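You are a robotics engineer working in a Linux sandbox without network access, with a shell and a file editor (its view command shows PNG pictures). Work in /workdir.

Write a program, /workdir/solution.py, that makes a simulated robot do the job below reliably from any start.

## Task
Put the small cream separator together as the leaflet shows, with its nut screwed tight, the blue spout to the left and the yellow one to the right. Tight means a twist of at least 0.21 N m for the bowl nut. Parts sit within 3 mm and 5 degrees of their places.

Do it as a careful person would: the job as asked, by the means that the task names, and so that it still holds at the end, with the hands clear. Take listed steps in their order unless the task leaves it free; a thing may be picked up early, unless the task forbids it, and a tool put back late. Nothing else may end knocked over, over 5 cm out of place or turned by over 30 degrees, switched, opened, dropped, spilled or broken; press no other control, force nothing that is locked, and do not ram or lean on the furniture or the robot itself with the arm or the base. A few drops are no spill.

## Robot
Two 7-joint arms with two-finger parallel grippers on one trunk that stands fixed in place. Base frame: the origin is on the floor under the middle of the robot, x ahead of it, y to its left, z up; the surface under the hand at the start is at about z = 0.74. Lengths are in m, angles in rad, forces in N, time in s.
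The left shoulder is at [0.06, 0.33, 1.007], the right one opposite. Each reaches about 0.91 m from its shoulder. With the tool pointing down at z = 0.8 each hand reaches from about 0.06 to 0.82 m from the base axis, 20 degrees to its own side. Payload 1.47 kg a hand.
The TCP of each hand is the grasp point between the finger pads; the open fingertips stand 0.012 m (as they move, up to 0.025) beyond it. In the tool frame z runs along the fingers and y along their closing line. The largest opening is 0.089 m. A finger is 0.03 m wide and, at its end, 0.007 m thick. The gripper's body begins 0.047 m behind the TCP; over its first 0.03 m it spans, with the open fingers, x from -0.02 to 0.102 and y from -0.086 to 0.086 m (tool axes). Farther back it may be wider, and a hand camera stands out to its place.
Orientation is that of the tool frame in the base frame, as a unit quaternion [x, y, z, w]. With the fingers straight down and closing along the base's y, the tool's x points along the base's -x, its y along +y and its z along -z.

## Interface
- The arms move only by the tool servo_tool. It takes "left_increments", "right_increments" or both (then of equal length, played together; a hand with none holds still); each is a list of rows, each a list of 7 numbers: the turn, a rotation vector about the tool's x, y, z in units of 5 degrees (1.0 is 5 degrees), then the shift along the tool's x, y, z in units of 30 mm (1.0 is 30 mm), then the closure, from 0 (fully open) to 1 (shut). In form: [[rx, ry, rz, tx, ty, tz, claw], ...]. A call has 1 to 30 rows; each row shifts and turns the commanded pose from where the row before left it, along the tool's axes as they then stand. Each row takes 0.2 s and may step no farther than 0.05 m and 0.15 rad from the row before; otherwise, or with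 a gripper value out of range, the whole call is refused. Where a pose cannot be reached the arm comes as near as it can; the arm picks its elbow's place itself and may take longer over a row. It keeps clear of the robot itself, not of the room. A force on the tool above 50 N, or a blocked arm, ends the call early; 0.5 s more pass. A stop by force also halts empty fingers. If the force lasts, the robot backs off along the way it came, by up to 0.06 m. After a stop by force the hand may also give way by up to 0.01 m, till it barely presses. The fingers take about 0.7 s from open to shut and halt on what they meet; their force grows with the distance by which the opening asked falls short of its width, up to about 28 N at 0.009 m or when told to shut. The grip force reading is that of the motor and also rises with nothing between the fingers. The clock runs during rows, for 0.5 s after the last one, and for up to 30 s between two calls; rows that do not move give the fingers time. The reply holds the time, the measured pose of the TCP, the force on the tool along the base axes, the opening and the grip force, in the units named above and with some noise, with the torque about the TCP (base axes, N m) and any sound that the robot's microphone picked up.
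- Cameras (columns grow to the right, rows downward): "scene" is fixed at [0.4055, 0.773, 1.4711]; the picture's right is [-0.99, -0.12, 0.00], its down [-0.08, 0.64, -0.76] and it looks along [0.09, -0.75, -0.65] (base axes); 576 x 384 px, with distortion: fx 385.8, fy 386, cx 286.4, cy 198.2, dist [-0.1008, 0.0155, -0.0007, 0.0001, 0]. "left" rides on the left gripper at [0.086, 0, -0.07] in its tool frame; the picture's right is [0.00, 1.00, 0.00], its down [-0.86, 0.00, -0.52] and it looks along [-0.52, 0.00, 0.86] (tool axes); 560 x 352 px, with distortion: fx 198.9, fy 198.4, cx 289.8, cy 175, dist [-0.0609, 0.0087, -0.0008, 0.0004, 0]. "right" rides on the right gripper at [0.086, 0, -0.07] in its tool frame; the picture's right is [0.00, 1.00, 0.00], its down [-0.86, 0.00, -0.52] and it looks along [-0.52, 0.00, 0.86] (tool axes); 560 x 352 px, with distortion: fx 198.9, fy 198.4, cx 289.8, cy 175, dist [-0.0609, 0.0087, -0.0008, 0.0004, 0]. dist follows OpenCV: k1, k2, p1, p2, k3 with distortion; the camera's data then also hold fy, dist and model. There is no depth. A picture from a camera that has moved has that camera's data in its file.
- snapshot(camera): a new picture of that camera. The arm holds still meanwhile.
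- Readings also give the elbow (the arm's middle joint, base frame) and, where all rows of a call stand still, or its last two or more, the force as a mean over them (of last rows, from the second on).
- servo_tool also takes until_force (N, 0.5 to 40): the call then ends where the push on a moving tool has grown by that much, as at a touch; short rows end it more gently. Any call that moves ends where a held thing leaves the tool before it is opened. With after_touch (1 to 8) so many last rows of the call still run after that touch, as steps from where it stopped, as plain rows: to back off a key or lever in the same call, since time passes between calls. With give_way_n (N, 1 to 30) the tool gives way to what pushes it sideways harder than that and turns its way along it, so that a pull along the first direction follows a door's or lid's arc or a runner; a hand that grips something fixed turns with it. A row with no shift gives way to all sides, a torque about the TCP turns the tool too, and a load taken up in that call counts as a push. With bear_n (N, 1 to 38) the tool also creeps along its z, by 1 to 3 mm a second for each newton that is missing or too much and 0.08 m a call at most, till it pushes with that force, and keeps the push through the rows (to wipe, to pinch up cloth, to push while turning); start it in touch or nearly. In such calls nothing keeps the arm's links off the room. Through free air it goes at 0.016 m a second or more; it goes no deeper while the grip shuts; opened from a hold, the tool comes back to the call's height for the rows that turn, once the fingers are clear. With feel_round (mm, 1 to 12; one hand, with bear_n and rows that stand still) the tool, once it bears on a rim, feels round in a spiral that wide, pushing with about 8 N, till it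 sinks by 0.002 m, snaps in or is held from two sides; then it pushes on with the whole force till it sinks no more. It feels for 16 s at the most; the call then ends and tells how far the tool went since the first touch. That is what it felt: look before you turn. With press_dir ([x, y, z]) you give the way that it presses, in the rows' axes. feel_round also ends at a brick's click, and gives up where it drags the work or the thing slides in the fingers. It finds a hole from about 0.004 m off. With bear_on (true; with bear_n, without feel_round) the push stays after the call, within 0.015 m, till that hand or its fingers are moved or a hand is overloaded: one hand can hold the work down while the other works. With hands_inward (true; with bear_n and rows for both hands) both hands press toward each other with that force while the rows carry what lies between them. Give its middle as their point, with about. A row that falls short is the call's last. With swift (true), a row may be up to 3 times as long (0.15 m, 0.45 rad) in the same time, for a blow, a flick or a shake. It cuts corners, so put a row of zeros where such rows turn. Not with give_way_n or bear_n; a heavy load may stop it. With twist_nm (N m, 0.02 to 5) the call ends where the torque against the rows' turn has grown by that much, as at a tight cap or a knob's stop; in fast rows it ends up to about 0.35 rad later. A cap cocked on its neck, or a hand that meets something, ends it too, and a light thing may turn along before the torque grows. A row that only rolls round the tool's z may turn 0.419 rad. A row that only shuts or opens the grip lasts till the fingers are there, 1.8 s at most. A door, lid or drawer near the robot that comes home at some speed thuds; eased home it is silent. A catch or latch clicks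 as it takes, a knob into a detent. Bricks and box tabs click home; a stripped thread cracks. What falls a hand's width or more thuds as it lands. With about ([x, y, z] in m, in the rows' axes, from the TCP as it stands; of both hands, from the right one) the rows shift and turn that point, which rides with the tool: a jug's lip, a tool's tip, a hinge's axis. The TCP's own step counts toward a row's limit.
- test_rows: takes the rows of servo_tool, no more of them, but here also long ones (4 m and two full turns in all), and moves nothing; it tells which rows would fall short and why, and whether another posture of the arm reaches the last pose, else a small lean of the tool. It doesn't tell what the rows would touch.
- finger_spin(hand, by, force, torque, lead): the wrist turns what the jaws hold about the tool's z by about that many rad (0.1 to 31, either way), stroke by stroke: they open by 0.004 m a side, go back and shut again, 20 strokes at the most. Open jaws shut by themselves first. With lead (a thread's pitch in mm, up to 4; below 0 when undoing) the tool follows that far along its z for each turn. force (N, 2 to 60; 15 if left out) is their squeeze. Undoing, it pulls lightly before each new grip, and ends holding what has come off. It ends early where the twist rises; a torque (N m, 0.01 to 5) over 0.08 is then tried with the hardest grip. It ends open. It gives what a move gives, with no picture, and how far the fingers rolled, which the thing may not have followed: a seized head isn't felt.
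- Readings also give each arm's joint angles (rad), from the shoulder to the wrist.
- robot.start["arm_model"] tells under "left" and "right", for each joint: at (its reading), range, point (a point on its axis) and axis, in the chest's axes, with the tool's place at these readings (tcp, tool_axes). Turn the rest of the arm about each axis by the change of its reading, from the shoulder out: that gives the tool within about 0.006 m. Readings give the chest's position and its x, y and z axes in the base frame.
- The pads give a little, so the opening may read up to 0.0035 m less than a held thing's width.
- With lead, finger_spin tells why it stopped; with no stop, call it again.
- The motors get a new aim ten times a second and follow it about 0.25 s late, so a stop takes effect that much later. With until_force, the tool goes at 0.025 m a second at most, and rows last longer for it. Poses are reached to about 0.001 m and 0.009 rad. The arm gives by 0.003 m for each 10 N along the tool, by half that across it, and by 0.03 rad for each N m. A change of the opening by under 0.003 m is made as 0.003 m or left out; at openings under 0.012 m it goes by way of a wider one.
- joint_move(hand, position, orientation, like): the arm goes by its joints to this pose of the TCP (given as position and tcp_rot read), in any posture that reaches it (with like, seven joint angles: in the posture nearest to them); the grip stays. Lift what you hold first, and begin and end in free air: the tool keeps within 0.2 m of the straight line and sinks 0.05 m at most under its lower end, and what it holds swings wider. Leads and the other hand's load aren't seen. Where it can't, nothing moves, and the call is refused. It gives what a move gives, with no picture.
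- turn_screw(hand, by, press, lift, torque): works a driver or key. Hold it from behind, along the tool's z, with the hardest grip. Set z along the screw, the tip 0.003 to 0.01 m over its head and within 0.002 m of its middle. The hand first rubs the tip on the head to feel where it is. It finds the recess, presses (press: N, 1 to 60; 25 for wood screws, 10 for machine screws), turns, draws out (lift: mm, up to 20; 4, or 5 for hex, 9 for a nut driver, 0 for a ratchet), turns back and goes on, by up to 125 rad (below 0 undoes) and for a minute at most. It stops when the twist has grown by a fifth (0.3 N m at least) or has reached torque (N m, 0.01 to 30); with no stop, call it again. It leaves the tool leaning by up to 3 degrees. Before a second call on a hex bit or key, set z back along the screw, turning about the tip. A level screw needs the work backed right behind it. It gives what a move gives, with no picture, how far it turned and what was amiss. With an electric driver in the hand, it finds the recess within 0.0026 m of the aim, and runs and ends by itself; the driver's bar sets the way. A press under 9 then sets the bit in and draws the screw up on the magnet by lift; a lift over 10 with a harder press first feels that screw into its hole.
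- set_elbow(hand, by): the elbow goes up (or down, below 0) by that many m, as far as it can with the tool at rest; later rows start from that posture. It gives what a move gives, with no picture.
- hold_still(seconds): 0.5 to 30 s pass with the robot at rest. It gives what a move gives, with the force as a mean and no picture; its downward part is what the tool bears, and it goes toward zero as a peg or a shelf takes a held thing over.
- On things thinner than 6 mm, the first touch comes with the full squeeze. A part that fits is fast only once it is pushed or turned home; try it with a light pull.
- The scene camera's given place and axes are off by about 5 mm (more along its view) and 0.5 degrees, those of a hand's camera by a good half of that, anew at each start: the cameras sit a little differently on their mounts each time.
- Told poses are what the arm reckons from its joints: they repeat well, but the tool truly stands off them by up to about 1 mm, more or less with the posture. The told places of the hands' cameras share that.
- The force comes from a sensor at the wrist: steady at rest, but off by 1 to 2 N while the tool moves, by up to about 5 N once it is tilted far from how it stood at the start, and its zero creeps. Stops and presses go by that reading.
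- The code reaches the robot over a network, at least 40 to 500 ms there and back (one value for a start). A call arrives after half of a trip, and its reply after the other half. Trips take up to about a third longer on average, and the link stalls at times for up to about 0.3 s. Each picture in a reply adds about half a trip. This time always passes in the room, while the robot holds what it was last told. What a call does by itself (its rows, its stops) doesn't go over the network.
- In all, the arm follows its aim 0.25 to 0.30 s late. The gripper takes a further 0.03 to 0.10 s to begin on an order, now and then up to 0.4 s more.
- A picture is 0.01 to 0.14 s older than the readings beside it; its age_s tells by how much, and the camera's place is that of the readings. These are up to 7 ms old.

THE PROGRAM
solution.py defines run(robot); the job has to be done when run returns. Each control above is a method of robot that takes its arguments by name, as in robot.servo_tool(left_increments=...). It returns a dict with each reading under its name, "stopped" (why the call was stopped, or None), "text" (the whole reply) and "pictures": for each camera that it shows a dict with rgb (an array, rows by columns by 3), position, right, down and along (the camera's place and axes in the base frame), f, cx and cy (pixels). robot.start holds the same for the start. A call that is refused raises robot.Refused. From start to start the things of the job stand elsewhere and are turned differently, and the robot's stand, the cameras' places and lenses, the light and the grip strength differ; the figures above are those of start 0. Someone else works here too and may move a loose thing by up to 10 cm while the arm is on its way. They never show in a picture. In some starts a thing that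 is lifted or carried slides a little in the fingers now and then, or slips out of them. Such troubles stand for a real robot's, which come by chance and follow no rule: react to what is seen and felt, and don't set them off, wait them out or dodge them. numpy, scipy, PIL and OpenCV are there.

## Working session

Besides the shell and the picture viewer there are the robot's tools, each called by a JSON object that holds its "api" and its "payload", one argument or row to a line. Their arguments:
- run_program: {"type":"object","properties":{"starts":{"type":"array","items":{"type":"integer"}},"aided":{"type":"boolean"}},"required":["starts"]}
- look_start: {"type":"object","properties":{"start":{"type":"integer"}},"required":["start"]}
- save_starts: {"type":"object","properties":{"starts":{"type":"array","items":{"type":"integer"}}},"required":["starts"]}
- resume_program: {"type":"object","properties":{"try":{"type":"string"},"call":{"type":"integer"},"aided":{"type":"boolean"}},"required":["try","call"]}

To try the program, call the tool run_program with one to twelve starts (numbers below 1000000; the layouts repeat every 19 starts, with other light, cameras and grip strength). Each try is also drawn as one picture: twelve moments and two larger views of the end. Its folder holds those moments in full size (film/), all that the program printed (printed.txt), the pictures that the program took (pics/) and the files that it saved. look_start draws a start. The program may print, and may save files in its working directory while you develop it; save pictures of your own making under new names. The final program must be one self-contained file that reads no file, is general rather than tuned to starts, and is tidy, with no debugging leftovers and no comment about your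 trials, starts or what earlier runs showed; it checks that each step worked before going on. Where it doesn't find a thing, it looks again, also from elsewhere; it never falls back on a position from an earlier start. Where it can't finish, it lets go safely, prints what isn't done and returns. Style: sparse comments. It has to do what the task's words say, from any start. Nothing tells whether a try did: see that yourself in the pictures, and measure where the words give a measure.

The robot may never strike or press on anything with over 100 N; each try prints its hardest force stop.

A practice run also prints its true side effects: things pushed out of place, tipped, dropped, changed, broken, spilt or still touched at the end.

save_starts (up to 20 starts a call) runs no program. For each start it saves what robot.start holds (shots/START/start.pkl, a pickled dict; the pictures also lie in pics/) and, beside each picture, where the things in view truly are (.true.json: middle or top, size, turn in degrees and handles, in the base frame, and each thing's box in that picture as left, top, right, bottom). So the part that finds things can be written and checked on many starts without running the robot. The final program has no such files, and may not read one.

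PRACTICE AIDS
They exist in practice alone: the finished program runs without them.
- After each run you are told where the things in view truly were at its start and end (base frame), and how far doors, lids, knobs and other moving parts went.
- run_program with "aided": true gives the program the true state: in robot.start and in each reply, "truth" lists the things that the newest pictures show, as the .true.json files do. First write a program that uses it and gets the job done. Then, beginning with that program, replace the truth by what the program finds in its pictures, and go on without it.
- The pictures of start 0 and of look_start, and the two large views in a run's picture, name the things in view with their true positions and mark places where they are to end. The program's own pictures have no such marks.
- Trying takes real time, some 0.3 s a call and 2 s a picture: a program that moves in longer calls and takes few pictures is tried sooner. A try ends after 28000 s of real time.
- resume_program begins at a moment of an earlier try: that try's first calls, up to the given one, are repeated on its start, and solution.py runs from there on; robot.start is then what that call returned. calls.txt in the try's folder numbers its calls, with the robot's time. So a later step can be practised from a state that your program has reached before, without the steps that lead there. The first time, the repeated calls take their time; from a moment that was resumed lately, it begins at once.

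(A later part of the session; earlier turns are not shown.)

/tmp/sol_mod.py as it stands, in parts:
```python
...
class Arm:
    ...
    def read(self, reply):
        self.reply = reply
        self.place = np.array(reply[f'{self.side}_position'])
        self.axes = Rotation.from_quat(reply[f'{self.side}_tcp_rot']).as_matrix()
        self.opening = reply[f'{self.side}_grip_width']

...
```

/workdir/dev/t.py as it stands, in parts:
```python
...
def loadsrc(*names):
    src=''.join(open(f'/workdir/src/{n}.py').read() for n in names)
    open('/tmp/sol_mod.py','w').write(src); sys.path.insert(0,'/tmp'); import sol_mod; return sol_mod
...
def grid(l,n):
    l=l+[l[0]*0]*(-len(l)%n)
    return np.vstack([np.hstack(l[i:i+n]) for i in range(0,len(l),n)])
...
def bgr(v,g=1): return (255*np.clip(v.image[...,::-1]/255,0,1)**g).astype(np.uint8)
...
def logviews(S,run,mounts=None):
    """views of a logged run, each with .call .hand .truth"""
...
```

```bash
cd /workdir && cat > dev/fl.py <<'E'
from t import *
S=loadsrc('a','b','c','d')
ims=[]
for run in ['018_start9','018_start14','018_start18']:
    d='/workdir/runs/'+run
    N=open(d+'/notes.txt').read().split('\n')
    a=[int(l.split()[0]) for l in N if 'after float' in l]
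    V=logviews(S,run); i=[k for k,v in enumerate(V) if v.call==a[0]][0]
    for v in (V[i-2],V[i-1],V[i]):
        im=bgr(v,0.8)[40:280,160:420]; ims.append(cv2.resize(im,None,fx=2,fy=2,interpolation=cv2.INTER_CUBIC))
        print(run,v.call,[(t['name'],t['centre'],t.get('tilt')) for t in v.truth if 'float' in t['name']])
cv2.imwrite('/workdir/v/a.png',grid(ims,3))
E
cd dev && python fl.py
```

```text
018_start9 392 [('float chamber', [0.581, 0.0, 0.923], 0), ('milk float', [0.58, 0.0, 0.979], 0)]
018_start9 400 [('float chamber', [0.581, 0.0, 0.952], 0), ('milk float', [0.579, 0.0, 0.96], 0)]
018_start9 403 [('float chamber', [0.396, -0.062, 0.774], 123), ('milk float', [0.402, -0.028, 0.013], 0)]
018_start14 364 [('float chamber', [0.48, 0.101, 0.923], 0), ('milk float', [0.481, 0.101, 0.979], 0)]
018_start14 370 [('float chamber', [0.479, 0.103, 0.926], 7), ('milk float', [0.481, 0.1, 0.934], 7)]
018_start14 373 [('float chamber', [0.479, 0.103, 0.926], 7), ('milk float', [0.481, 0.1, 0.934], 7)]
018_start18 393 [('float chamber', [0.53, 0.0, 0.923], 0), ('milk float', [0.53, 0.0, 0.979], 1)]
018_start18 399 [('float chamber', [0.53, -0.001, 0.953], 0), ('milk float', [0.531, 0.0, 0.961], 0)]
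018_start18 402 [('float chamber', [0.528, -0.003, 0.926], 9), ('milk float', [0.53, 0.0, 0.934], 9)]
```

View /workdir/v/a.png

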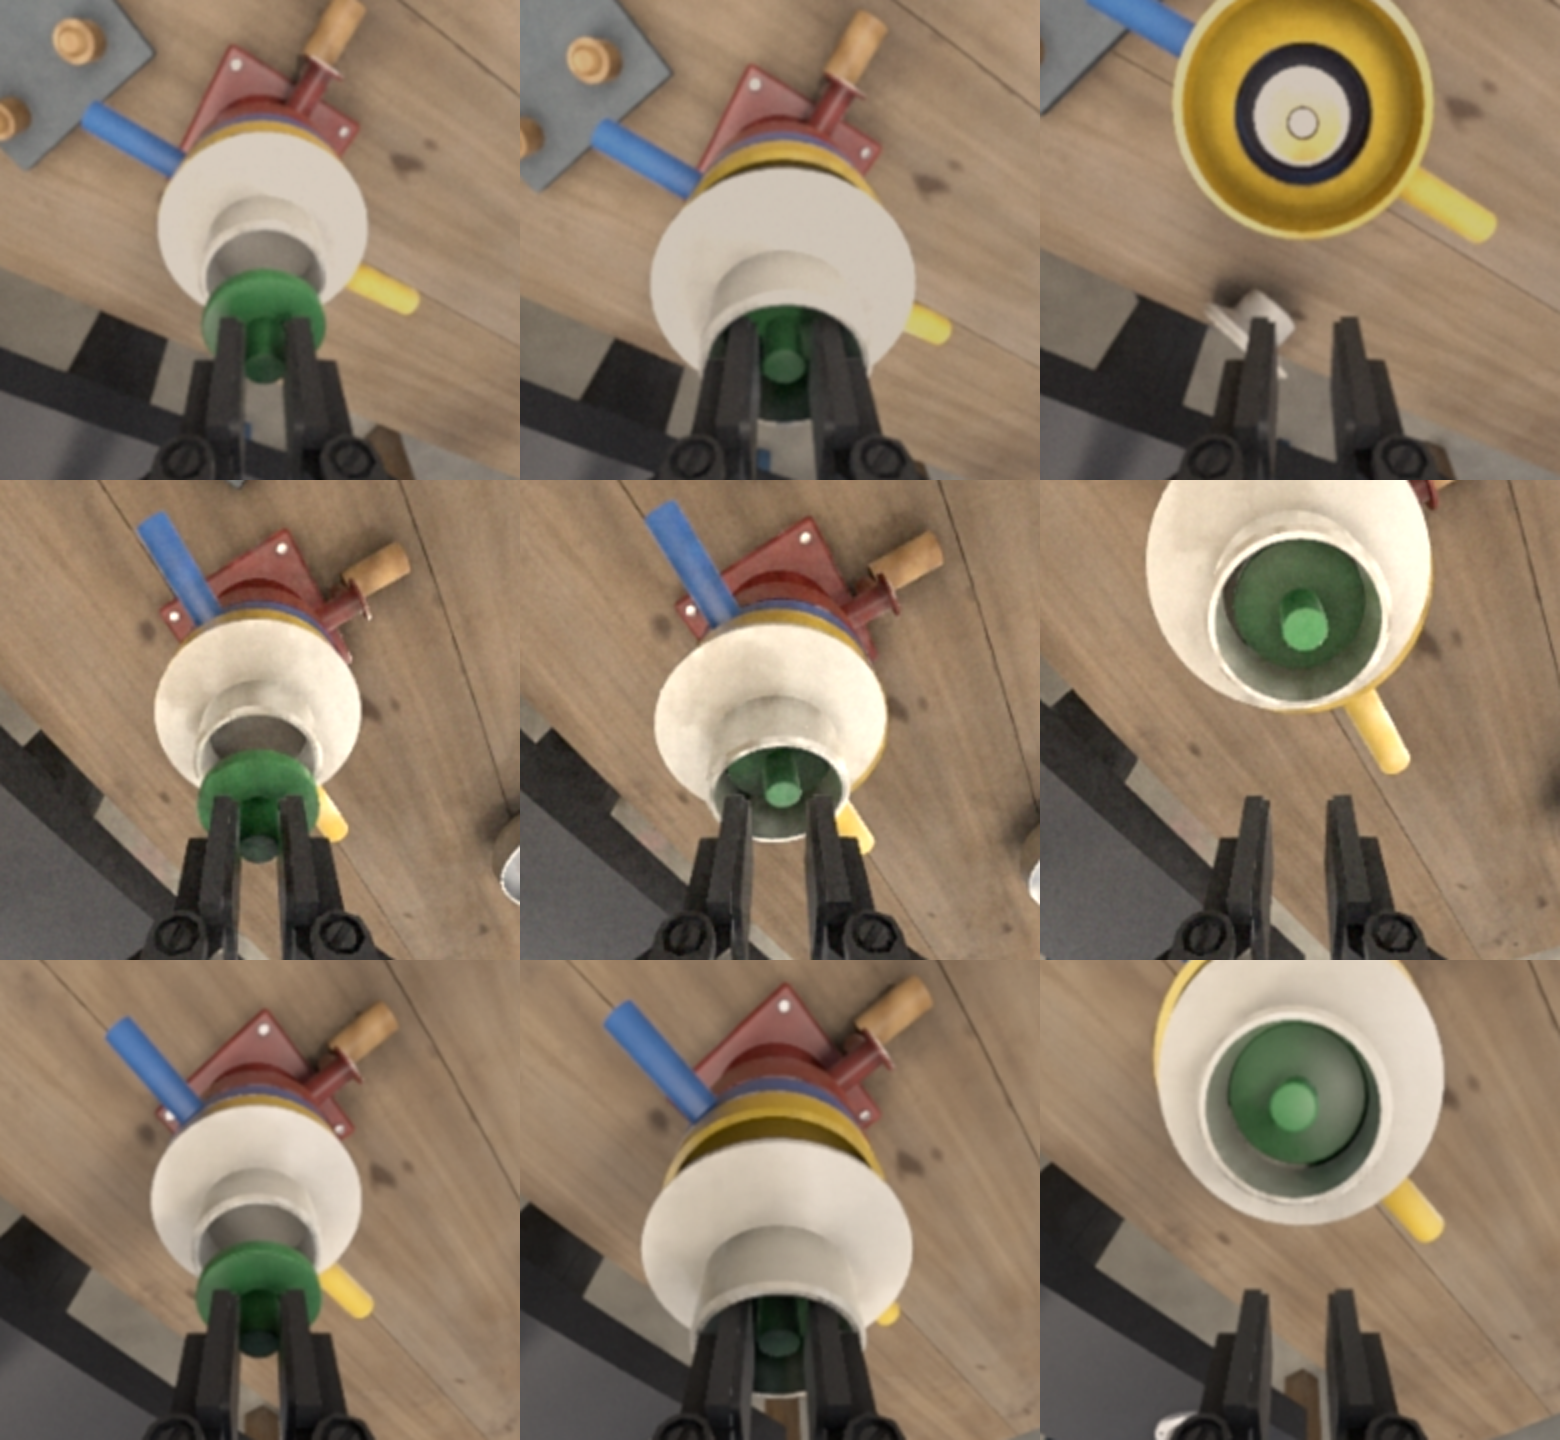

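```bash
cd /workdir && cat > dev/sp.py <<'E'
from t import *
S=loadsrc('a','b','c','d')
V={v.call:v for v in logviews(S,'018_start21')}
ims=[]
for c in (336,344,351,354):
    v=V[c]; t=[t for t in v.truth if t['name']=='cream spout'][0]; print(c,t['centre'],t['yaw'])
    ims.append(cv2.resize(bgr(v,0.8),None,fx=1.5,fy=1.5,interpolation=cv2.INTER_CUBIC))
cv2.imwrite('/workdir/v/a.png',grid(ims,2))
E
cd dev && python sp.py; cd ..; python dev/afterstats.py '018*'; grep -h "bearing" -A1 runs/018*/notes.txt | grep -v '^--' | paste - - | awk '{printf "%s/%s ", $3, $NF}'
```

```text
336 [0.54, 0.003, 0.754] -53.0
344 [0.631, 0.123, 0.941] -90.0
351 [0.633, 0.124, 0.892] -87.0
354 [0.633, 0.124, 0.892] -87.0
carrier 12 xy 1.1 z -1.0..0.5 lean 0.9 turn 0.0 after [0.23 0.29] confirm [0.   0.41] inspect [0.23 0.26] retries 2 gap [-0.3   0.35 41.14 71.9 ]
disc 60 xy 1.1 z -2.0..0.6 lean 2.7 turn 0.0 after [0.35 0.42] confirm [0.44 0.6 ] inspect [0.35 0.5 ] retries 0 gap [3.1  4.25 6.71 7.5 ]
necked disc 12 xy 1.1 z -1.0..0.8 lean 0.7 turn 0.0 after [0.46 0.51] confirm [0.39 0.62] inspect [0.35 0.42] retries 0 gap [-0.4   0.3   0.49  0.7 ]
hood 12 xy 1.0 z 0.0..1.4 lean 0.7 turn 0.0 after [0.48 0.57] confirm [0.28 0.59] inspect [0.38 0.59] retries 0 gap [0.2 0.5 0.6 0.7]
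nut 24 xy 1.4 z -10.1..0.5 lean 3.8 turn 0.0 after [0.27 0.59] confirm [0.51 0.65] inspect [0.22 0.46] retries 0 gap [0.3  0.6  1.27 1.4 ]
blue spout 12 xy 2.2 z -1.3..0.3 lean 1.2 turn 0.0 after [0.64 0.67] confirm [0.54 0.63] inspect [0.49 0.55] retries 1 gap [-0.3  0.4  1.5  4.7]
yellow spout 12 xy 2.0 z -0.6..0.6 lean 1.7 turn 0.0 after [0.62 0.67] confirm [0.58 0.65] inspect [0.48 0.61] retries 0 gap [-0.4   0.35  0.6   0.9 ]
chamber 12 xy 1.8 z -0.3..0.2 lean 2.3 turn 0.0 after [0.41 0.66] confirm [0.01 0.56] inspect [0.41 0.54] retries 0 gap [-1.6  -0.1   0.68  1.6 ]
float 16 xy 6.1 z -1.1..11.2 lean 6.6 turn 0.0 after [0.06 0.36] confirm [0.3  0.47] inspect [0.14 0.19] retries 6 gap [-0.7  0.8  4.6  4.8]
tank 9 xy 2.0 z -0.6..0.4 lean 0.6 turn 0.0 after [0.6  0.66] confirm [0.49 0.58] inspect [0.46 0.57] retries 18 gap [-0.2   4.3   5.96  6.8 ]
90.0/90.0 -91.6/-90.0 89.7/90.0 -91.2/-90.0 89.2/90.0 -89.7/-90.0 89.7/90.0 -90.1/-90.0 91.0/91.0 -93.7/-90.0 90.5/90.0 -91.5/-90.0 90.0/90.0 -90.1/-87.0 89.9/90.0 -92.8/-91.0 89.7/90.0 -90.2/-90.0 89.4/89.0 -90.8/-90.0 89.5/90.0 -89.8/-90.0 90.0/90.0 -90.5/-91.0 
```

View /workdir/v/a.png

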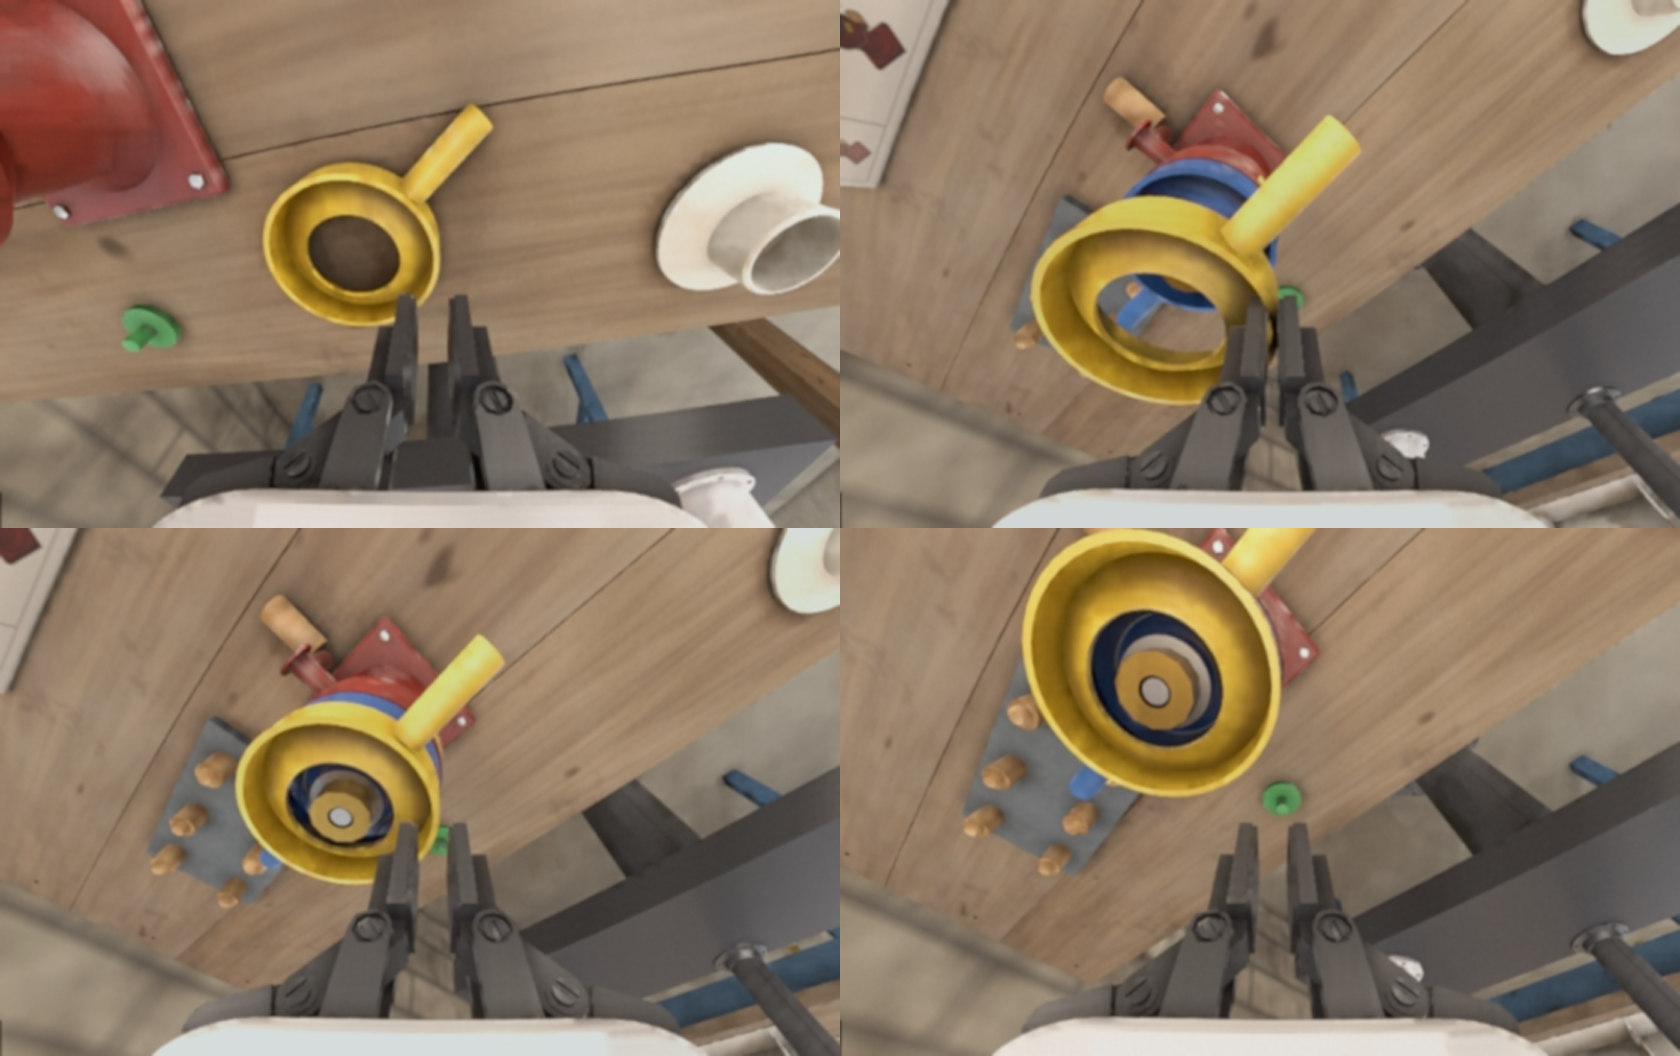

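```bash
cd /workdir && cat build.sh && wc -l src/*.py && cat src/a.py src/b.py
```

```text
#!/bin/bash
cd /workdir
if [ "$1" = final ]; then cat src/[a-e].py | grep -v '# DEV$' > solution.py; else cat src/[a-e].py src/z.py > solution.py; fi
python -m py_compile solution.py && wc -l solution.py
  187 src/a.py
  265 src/b.py
  161 src/c.py
  174 src/d.py
  450 src/e.py
   43 src/z.py
 1280 total
"""Assemble the small cream separator: find, pick, seat and check each part in the leaflet's order."""
from dataclasses import dataclass, replace
from functools import cache
from itertools import product

import cv2
import numpy as np
from scipy.optimize import least_squares
from scipy.spatial.transform import Rotation

MM = 0.001
TABLE = 0.74
UP = np.array([0.0, 0.0, 1.0])
PEG_SEAT = 0.0275
FULL_OPENING = 0.0889
CAMERA_PLACE = np.array([0.0862, 0.0, -0.0698])
CAMERA_AXES = Rotation.from_matrix(np.array([[0, 1, 0], [-0.8557, 0, -0.5174], [-0.5174, 0, 0.8557]]).T).as_matrix()
WOOD = np.array([135.0, 108.0, 82.0])


def turn(vector):
    return Rotation.from_rotvec(vector).as_matrix()


def wrap(angle):
    return (angle + np.pi) % (2 * np.pi) - np.pi


def heading(angle):
    return np.stack([np.cos(angle), np.sin(angle), 0 * angle], -1)


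def norm(vectors):
    return np.linalg.norm(vectors, axis=-1)


class Shape:
    """A body of revolution, given in mm as (radius, height over its foot).

    rings: the circles it is spotted by; edges: further circles for fitting; face: circles that show its colour.
    bright_rim: its circles bound a thin bright band, the inner one being given by a negative radius.
    """

    def __init__(self, colour, outline, rings, face, edges=(), bright_rim=False):
        self.bright_rim = bright_rim
        self.colour, self.spread = np.array(COLOURS[colour])
        self.outline, self.rings, self.face = np.array(outline) * MM, np.array(rings) * MM, np.array(face) * MM
        self.edges = np.array([*rings, *edges]) * MM
        self.radius, self.height = self.outline.max(0)


# Mean and spread of log(R/G), log(B/G) and log brightness, all taken against the table's wood.
COLOURS = {
    'wood': [(0, 0, 0), (0.05, 0.07, 0.35)],
    'red': [(0.65, 0.12, -0.6), (0.25, 0.15, 0.6)],
    'grey': [(-0.14, 0.15, -0.66), (0.08, 0.09, 0.3)],
    'steel': [(-0.16, 0.18, 0.4), (0.08, 0.09, 0.55)],
    'copper': [(0.3, -0.3, -0.1), (0.14, 0.17, 0.6)],
    'brass': [(0.03, -0.45, 0.1), (0.12, 0.25, 0.7)],
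    'blue': [(-0.65, 0.68, -0.4), (0.32, 0.24, 0.7)],
    'yellow': [(0.06, -1.0, -0.1), (0.13, 0.5, 0.7)],
    'white': [(-0.15, 0.15, 0.7), (0.07, 0.08, 0.3)],
    'green': [(-0.64, -0.27, 0.0), (0.2, 0.16, 0.5)],
}
SPOUT = dict(outline=[(26.5, 23), (43, 0), (45, 0), (45, 6), (49, 6), (49, 28), (45.7, 28), (45, 7), (26.5, 24.8)],
             rings=[(49.1, 28.2), (45.7, 28.2), (26.5, 24.8)], face=[(31, 21), (38, 15), (47, 28)], edges=[(48.9, 6)])
SHAPES = {
    'separator': Shape('red', [(0, 166), (5, 166), (5, 92), (34, 92), (34, 97.5), (37.3, 97.5), (37.3, 85), (45.8, 85),
                               (45.8, 122), (50, 122), (50, 80), (30, 60), (30, 0)],
                       rings=[(50, 122.1), (45.75, 122), (37.3, 97.4)], face=[(47.5, 122), (45.5, 116)], edges=[(5, 166.5)]),
    'carrier': Shape('grey', [(6, 0), (27.7, 0), (27.7, 2), (15.2, 15.5), (9.6, 15.5), (9.6, 43), (8.6, 46), (6, 46)],
                     rings=[(27.7, 0.7)], face=[(12, 16), (18, 13), (23, 7)], edges=[(15.15, 15.5), (8.6, 46), (6.1, 46)]),
    'disc': Shape('steel', [(27.6, 0), (27.6, 2.5), (15, 16.8), (10.3, 16.8), (10.3, 14), (13, 14)],
                  rings=[(27.6, 2.5), (15, 16.8), (10.3, 16.8)], face=[(13, 16.8), (18, 13), (23, 7)]),
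    'necked disc': Shape('copper', [(27.5, 0), (27.5, 2.3), (15, 16.8), (13.6, 16.8), (13.6, 31), (10.3, 31), (10.3, 14)],
                         rings=[(27.5, 2.3), (13.6, 31), (10.25, 31)], face=[(12, 31), (18, 13), (23, 7)]),
    'hood': Shape('steel', [(33, 0), (33, 33), (19, 50), (19, 62), (6.3, 62), (6.3, 48), (16, 48), (31, 30)],
                  rings=[(19.1, 62), (6.3, 62), (33, 32.9)], face=[(10, 62), (15, 62), (26, 40)],
                  edges=[(33, 0), (18.9, 50.2)]),
    'nut': Shape('brass', [(6, 0), (14.7, 0), (14.7, 13), (6, 13)],
                 rings=[(14.8, 13), (5.9, 13.1)], face=[(9, 13), (12, 13)], edges=[(14.6, 0.1)]),
    'blue spout': Shape('blue', **SPOUT),
    'yellow spout': Shape('yellow', **SPOUT),
    'chamber': Shape('white', [(45, 0), (45, 6), (49, 6), (49, 8.7), (25.5, 18), (25.5, 44), (24.7, 46), (22.8, 46),
                               (22.8, 18), (0, 18)], rings=[(49.25, 8.7), (24.7, 46.4)], face=[(32, 15), (38, 13), (44, 10)]),
    'float': Shape('green', [(0, 0), (20.6, 0), (20.6, 7.6), (6, 7.6), (6, 25.7), (0, 25.7)],
                   rings=[(20.6, 7.6)], face=[(3, 26), (11, 8), (17, 8)], edges=[(20.6, 0.9), (6, 25.7)]),
    'tank': Shape('steel', [(0, 0), (29, 0), (29, 10), (52, 12), (66, 40), (66, 64), (64, 64), (64, 40), (50, 15), (0, 13)],
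                  rings=[(66, 64)], face=[(20, 14), (35, 14), (50, 20)], edges=[(-64.3, 64)], bright_rim=True),
}


@dataclass(eq=False)
class Thing:
    """A part with the place of its foot's middle, and its axes: z up, x along a spout's tube."""
    name: str
    foot: np.ndarray
    axes: np.ndarray

    @property
    def shape(self):
        return SHAPES[self.name]

    @property
    def bearing(self):
        return np.arctan2(self.axes[1, 0], self.axes[0, 0])

    @property
    def height(self):
        return self.foot[2] - TABLE

    @property
    def lean(self):
        return np.arccos(np.clip(self.axes[2, 2], -1, 1))

    @property
    def posture(self):
        return 'upright' if self.lean < 0.8 else 'inverted' if self.lean > 2.55 else 'lying'

    @property
    def slant(self):
        """The least turn that takes the vertical along the axis of a part that stands on either end."""
        axis = self.axes[:, 2] * np.sign(self.axes[2, 2])
        return np.eye(3) if self.posture == 'lying' else Rotation.align_vectors(axis, UP)[0].as_matrix()

    @property
    def span(self):
        """The heights of its lowest and its highest point over the table."""
        r, z = self.shape.outline.T
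        middle, half = self.height + z * self.axes[2, 2], r * np.sin(self.lean)
        return (middle - half).min(), (middle + half).max()

    @property
    def stacked(self):
        return self.span[0] > 0.06

    def points(self, local):
        return self.foot + local @ self.axes.T

    def moved(self, change):
        return replace(self, foot=self.foot + change[:3], axes=turn(change[3:]) @ self.axes)

    def seen_from(self, place, axes):
        return replace(self, foot=(self.foot - place) @ axes, axes=axes.T @ self.axes)

    def carried_by(self, place, axes):
        return replace(self, foot=place + axes @ self.foot, axes=axes @ self.axes)

    def hides(self, points, eye):
        """Which lines from the points to the eye cut one of the cones that make up the body."""
        start = (points - self.foot) @ self.axes
        ray = (eye - points) @ self.axes
        length = norm(ray)
        ray = ray / length[:, None]
        (r0, z0), (r1, z1) = self.shape.outline.T[:, :, None], np.roll(self.shape.outline, -1, 0).T[:, :, None]
        rise = np.where(abs(z1 - z0) < 1e-5, 1e-5, z1 - z0)
        slope = (r1 - r0) / rise
        u, v = r0 + slope * (start[:, 2] - z0), slope * ray[:, 2]
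        a = (ray[:, :2] ** 2).sum(1) - v * v
        b = (start[:, :2] * ray[:, :2]).sum(1) - u * v
        square = b * b - a * ((start[:, :2] ** 2).sum(1) - u * u)
        t = (np.array([-1, 1])[:, None, None] * np.sqrt(np.maximum(square, 0)) - b) / (a + 1e-15)
        along = (start[:, 2] + t * ray[:, 2] - z0) / rise
        return ((square > 0) & (along >= 0) & (along <= 1) & (t > 3 * MM) & (t < length)).any((0, 1))


def upright(name, x, y, height=0.0, bearing=0.0):
    return Thing(name, np.array([x, y, TABLE + height]), turn(bearing * UP))


def fingertip(opening):
    """How far the fingertips stand beyond the TCP."""
    return np.interp(opening, [0, 0.018, 0.036, 0.058, 0.075, 0.089], [0.0247, 0.0253, 0.0246, 0.0216, 0.0172, 0.0123])


def hand_boxes(opening):
    """The fingers, their links and the body as (low, high) corners in the tool frame."""
    y, z = opening / 2, fingertip(opening)
    side = np.array([[[-0.0155, y, z - 0.018], [0.0155, y + 0.007, z]],
                     [[-0.0155, y, z - 0.041], [0.0155, y + 0.012, z - 0.018]],
                     [[-0.0155, y, z - 0.054], [0.0155, y + 0.019, z - 0.041]],
                     [[-0.018, 0.8 * y, -0.06], [0.018, y + 0.028, z - 0.054]],
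                     [[-0.018, 0.5 * y, -0.08], [0.018, y + 0.042, z - 0.063]]])
    body = np.array([[[-0.038, -0.06, -0.16], [0.038, 0.06, -0.050]]])
    return np.concatenate([side, np.sort(side * [1, -1, 1], axis=1), body])


# ---------------------------------------------------------------- seeing

def tones(rgb):
    log = np.log(np.maximum(rgb, 0) / WOOD.astype(np.float32) + 0.03)
    return np.stack([log[..., 0] - log[..., 1], log[..., 2] - log[..., 1], log.mean(-1)], -1)


def likeness(tone, colour, spread):
    return np.exp(-0.5 * (((tone - colour) / spread) ** 2).sum(-1) / 1.5).astype(np.float32)


def edge_field(image):
    """Per pixel, the doubled angle of the colour gradient, as a vector whose length saturates at 1."""
    gx, gy = cv2.Sobel(image, cv2.CV_32F, 1, 0) / 8, cv2.Sobel(image, cv2.CV_32F, 0, 1) / 8
    xx, yy, xy = (gx * gx).sum(-1), (gy * gy).sum(-1), (gx * gy).sum(-1)
    return np.dstack([xx - yy, 2 * xy]) / (xx + yy + 60)[..., None]


def circles(rings, count):
    """Points on the (radius, height) circles, and the tangents there."""
    angle = np.linspace(0, 2 * np.pi, count, endpoint=False)
    points = rings[:, :1, None] * heading(angle) + rings[:, 1:, None] * UP
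    return points.reshape(-1, 3), np.tile(heading(angle + np.pi / 2), (len(rings), 1))


class View:
    """One picture of a hand camera, with the tool's pose when it was taken."""

    def __init__(self, picture, place, axes, opening, mount):
        self.lens, self.tool, self.opening = picture, (place, axes), opening
        self.image = cv2.GaussianBlur(picture['rgb'].astype(np.float32), (0, 0), 0.6)
        self.size = np.array(self.image.shape[1::-1])
        self.set_mount(mount)
        self.balance()
        self.tone, self.field = tones(self.image), edge_field(self.image)

    def set_mount(self, mount):
        place, axes = self.tool
        self.place = place + axes @ (CAMERA_PLACE + CAMERA_AXES @ mount[:3])
        self.axes = axes @ CAMERA_AXES @ turn(mount[3:])

    def balance(self):
        """Scale the colours so that the table's wood looks the same in every picture."""
        points = np.mgrid[0.4:0.76:0.012, -0.5:0.55:0.012, TABLE:1].reshape(3, -1).T
        points = points[self.visible(points, [])]
        if len(points) > 50:
            rgb = self.sample(self.project(points))
            wooden = likeness(tones(rgb), 0, np.array([0.08, 0.1, 0.5])) > 0.4
            if wooden.sum() > 50:
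                self.image *= (WOOD / np.median(rgb[wooden], 0)).astype(np.float32)

    def project(self, points):
        seen = (points - self.place) @ self.axes
        depth = np.maximum(seen[..., 2], 0.01)
        x, y = np.clip(seen[..., 0] / depth, -2, 2), np.clip(seen[..., 1] / depth, -2, 2)
        k1, k2, p1, p2, k3 = self.lens['dist']
        r2 = x * x + y * y
        scale = 1 + r2 * (k1 + r2 * (k2 + r2 * k3))
        return np.stack([self.lens['f'] * (x * scale + 2 * p1 * x * y + p2 * (r2 + 2 * x * x)) + self.lens['cx'],
                         self.lens['fy'] * (y * scale + p1 * (r2 + 2 * y * y) + 2 * p2 * x * y) + self.lens['cy']], -1)

    def sample(self, pixels, image=None, smooth=cv2.INTER_LINEAR):
        image = self.image if image is None else image
        if not pixels.size:
            return np.zeros(pixels.shape[:-1] + image.shape[2:], np.float32)
        grid = pixels.reshape(-1, pixels.shape[-2], 2).astype(np.float32)
        values = cv2.remap(image, grid, None, smooth, borderMode=cv2.BORDER_REPLICATE)
        return values.reshape(pixels.shape[:-1] + image.shape[2:])

    def visible(self, points, things, margin=MM):
        """Which points are in the picture and hidden neither by the hand nor by the things."""
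        pixels = self.project(points)
        seen = ((pixels > 3) & (pixels < self.size - 4)).all(-1)
        place, axes = self.tool
        eye = (self.place - place) @ axes
        rate = 1 / ((points - place) @ axes - eye + 1e-12)
        for low, high in hand_boxes(self.opening):
            a, b = (low - margin - eye) * rate, (high + margin - eye) * rate
            enter, leave = np.minimum(a, b).max(-1), np.maximum(a, b).min(-1)
            seen &= (enter > leave) | (enter > 1) | (leave < 0)
        for thing in things:
            seen[seen] = ~thing.hides(points[seen], self.place)
        return seen

    def contour(self, thing, others, count=48):
        """The thing's circles as far as they are in sight, in its own frame."""
        points, tangents = circles(thing.shape.edges, count)
        seen = self.visible(thing.points(points), [thing, *others])
        return points[seen], tangents[seen]

    def across(self, thing, points, tangents):
        """Pixels of the thing's points, and the unit normals of its contour there."""
        pixels = self.project(thing.points(points))
        step = self.project(thing.points(points + 1e-4 * tangents)) - pixels
        return pixels, step[:, ::-1] * [1, -1] / (norm(step)[:, None] + 1e-12)

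    def edge_match(self, thing, others, changes=np.zeros((1, 6))):
        """For each small change of the thing's pose, how well each point of its contour lies on an edge."""
        points, tangents = self.contour(thing, others)
        nx, ny = self.across(thing, points, tangents)[1].T
        moved = thing.foot + changes[:, None, :3] + points @ (turn(changes[:, 3:]) @ thing.axes).transpose(0, 2, 1)
        return (self.sample(self.project(moved), self.field) * np.c_[nx * nx - ny * ny, 2 * nx * ny]).sum(-1)

    def colour_match(self, shape, points):
        return likeness(self.sample(self.project(points), self.tone), shape.colour, shape.spread)

    def nearest_edges(self, pixels, normal, reach, rising):
        """The edge that lies nearest along each normal, and whether there is one; if asked, only dark to bright."""
        offsets = np.arange(-reach - 1, reach + 1.01, 0.5)
        line = pixels[:, None] + offsets[:, None] * normal[:, None]
        profile = sum(self.sample(line + k * normal[:, None, ::-1] * [1, -1], smooth=cv2.INTER_CUBIC) for k in (-1, 0, 1))
        change = (profile[:, 2:] - profile[:, :-2]) / 3
        slope = norm(np.maximum(change, 0) if rising else change)
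        before, here, after = slope[:, :-2], slope[:, 1:-1], slope[:, 2:]
        merit = (here >= before) * (here > after) * (here > 4) * np.sqrt(here) * np.exp(-(offsets[2:-2] / reach) ** 2)
        best = np.arange(len(pixels)), merit.argmax(1)
        fraction = 0.25 * (before - after)[best] / ((before - 2 * here + after)[best] - 1e-9)
        return pixels + (offsets[2:-2][best[1]] + np.clip(fraction, -0.5, 0.5))[:, None] * normal, merit[best] > 0

    def spot(self, name, height, centre, half, count):
        """The likeliest places of an upright part near centre, found by sliding its circles over level planes."""
        shape, step = SHAPES[name], 1.5 * MM
        size = int((half + shape.radius) / step)
        grid = np.dstack([*np.mgrid[-size:size + 1, -size:size + 1][::-1] * step, np.zeros((2 * size + 1,) * 2)])
        grid += [*centre[:2], TABLE + height]
        span = int(shape.radius / step) + 2
        dy, dx = np.mgrid[-span:span + 1, -span:span + 1]
        double, distance = 2 * np.arctan2(dy, dx), np.hypot(dx, dy)

        def slide(plane, radius, weight=1):
            ring = np.exp(-(distance - radius / step) ** 2)
            return cv2.filter2D(plane, -1, (ring * weight / ring.sum()).astype(np.float32))

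        edges, colour = 0, 0
        for radius, z in shape.rings:
            field = edge_field(self.sample(self.project(grid + z * UP)))
            edges += slide(field[..., 0], radius, np.cos(double)) + slide(field[..., 1], radius, np.sin(double))
        for radius, z in shape.face:
            colour += slide(self.colour_match(shape, grid + z * UP), radius)
        score = edges / len(shape.rings) * (0.25 + colour / len(shape.face))
        peaks = np.argwhere((score == cv2.dilate(score, np.ones((15, 15)))) & (score > 0.08))
        peaks = peaks[np.argsort(-score[tuple(peaks.T)])[:count]]
        return [upright(name, *grid[i, j, :2], height) for i, j in peaks]


def rate(thing, views, others=()):
    """How well the pictures show the thing there: near 0 for nothing, towards 1 for a clear sight."""
    edges, colours = [], []
    face = thing.points(circles(thing.shape.face, 24)[0])
    for view in views:
        edges.append(view.edge_match(thing, others)[0])
        colours.append(view.colour_match(thing.shape, face[view.visible(face, [thing, *others])]))
    edges, colours = np.concatenate(edges), np.concatenate(colours)
    return edges.sum() / (len(edges) + 12) * (0.2 + 0.8 * colours.sum() / (len(colours) + 6))


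def fit(things, freedom, views, others=(), mount=None, reaches=(3, 2, 1.5)):
    """Move the things till their circles lie on the pictures' edges.

    freedom holds, for each thing, the directions (six numbers: shift and turn) in which it may move, each as long
    as is plausible. A given mount of the camera is corrected along with them, in place.
    """
    freedom = [np.reshape(f, (-1, 6)) for f in freedom] + [np.diag([4 * MM] * 3 + [0.007] * 3)[:0 if mount is None else 6]]
    splits = np.cumsum([len(f) for f in freedom])

    def posed(values):
        *changes, correction = [v @ f for v, f in zip(np.split(values, splits), freedom)]
        if mount is not None:
            mount[:] = correction
            for view in views:
                view.set_mount(mount)
        return [thing.moved(change) for thing, change in zip(things, changes)]

    def misfit(values):
        now = posed(values)
        return np.concatenate([values] + [((view.project(now[k].points(points)) - target) * normal).sum(1) / 0.5
                                          for view, k, points, target, normal in pairs])

    values = np.r_[np.zeros(splits[-2]), [] if mount is None else mount / freedom[-1].diagonal()]
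    for reach in reaches:
        now, pairs = posed(values), []
        for view in views:
            for k, thing in enumerate(now):
                points, tangents = view.contour(thing, [*now[:k], *now[k + 1:], *others])
                if len(points):
                    pixels, normal = view.across(thing, points, tangents)
                    target, found = view.nearest_edges(pixels, normal, reach, thing.shape.bright_rim)
                    pairs.append((view, k, points[found], target[found], normal[found]))
        values = least_squares(misfit, values, loss='cauchy', f_scale=max(0.7, reach / 3), max_nfev=12).x
    return posed(values)


def shifts(x, y, z):
    return np.diag([x, y, z, 0, 0, 0])[:3] * MM


def lattice(*axes):
    """All sums of one multiple of each direction, given as (direction, multiples)."""
    directions, multiples = zip(*axes)
    return np.stack(np.meshgrid(*multiples), -1).reshape(-1, len(axes)) @ np.array(directions)


def track(thing, changes, freedom, views, others=()):
    """The thing's pose in the pictures and its rating, by fitting from the few changes that suit it best."""
    penalty = 5 * norm(changes[:, :3]) + 0.3 * norm(changes[:, 3:])
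    matches = np.hstack([view.edge_match(thing, others, changes) for view in views])
    best = np.argsort(matches.sum(1) / (matches.shape[1] + 1) - penalty)[-4:]
    found = [fit([thing.moved(change)], [freedom], views, others)[0] for change in changes[best]]
    ratings = np.array([rate(seen, views, others) for seen in found])
    k = np.argmax(ratings - 0.7 * penalty[best])
    return found[k], ratings[k]


def aim_tube(spout, views, others, span=np.pi):
    """The spout turned so that its x lies along the tube, or None where no tube is in sight."""
    angles = np.arange(-span, span, 0.01)
    tube = (np.linspace(58, 92, 8)[:, None, None] * heading(angles) + 15 * UP) * MM
    points = spout.points(tube.reshape(-1, 3))
    coloured = seen = 0
    for view in views:
        visible = view.visible(points, [spout, *others])
        tone = view.sample(view.project(points), view.tone)
        painted = likeness(tone, spout.shape.colour, spout.shape.spread) > np.maximum(0.3, likeness(tone, *COLOURS['wood']))
        coloured += (visible * painted).reshape(8, -1).sum(0)
        seen += visible.reshape(8, -1).sum(0)
    share = coloured / (seen + 1)
    near = abs(wrap(angles[:, None] - angles)) < 0.2
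    window = near[np.argmax(near @ share)]
    if share[window].max() < 0.5 or seen[window].min() < 3:
        return None
    direction = (share[window] ** 2) @ heading(angles[window])
    return replace(spout, axes=spout.axes @ turn(np.arctan2(direction[1], direction[0]) * UP))


def overlaps(thing, others):
    return any(norm(thing.foot[:2] - other.foot[:2]) < 0.8 * (thing.shape.radius + other.shape.radius) for other in others)


def candidates(name, views, others, centre=None, half=0.33):
    """Sightings of an upright part as (rating, thing), around centre or else under each camera."""
    found = []
    for view in views:
        for height in (PEG_SEAT, 0) if 'disc' in name else (0,):
            for thing in view.spot(name, height, view.place if centre is None else centre, half, 7 if name == 'disc' else 3):
                if not overlaps(thing, others) and all(norm(thing.foot - known.foot) > 4 * MM for known in found):
                    found.append(thing)
    found = [fit([thing], [shifts(4, 4, 0)], views, others)[0] for thing in found if rate(thing, views, others) > 0.08]
    return sorted(((rate(thing, views, others), thing) for thing in found), key=lambda pair: -pair[0])


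def calibrate(separator, views, mount):
    """Correct the camera's mount so that all views agree on the separator, and return where that stands."""
    rows, places = [], []
    for view in views:
        for thing in view.spot('separator', 0, separator.foot, 0.04, 1):
            thing = fit([thing], [shifts(5, 5, 5)], [view], reaches=(5, 3, 2))[0]
            if rate(thing, [view]) > 0.25 and norm((thing.foot - view.place)[:2]) < 0.2:
                rows.append(np.c_[np.eye(3)[:, :2], -view.axes])
                places.append(thing.foot - TABLE * UP)
    if len(rows) < 3:
        return None
    x, y, *shift = np.linalg.lstsq(np.vstack(rows), np.concatenate(places), rcond=None)[0]
    mount[:3] += shift
    return fit([upright('separator', x, y)], [shifts(9, 9, 0)], views, mount=mount, reaches=(5, 3, 2, 1.5, 1.5))[0]
```

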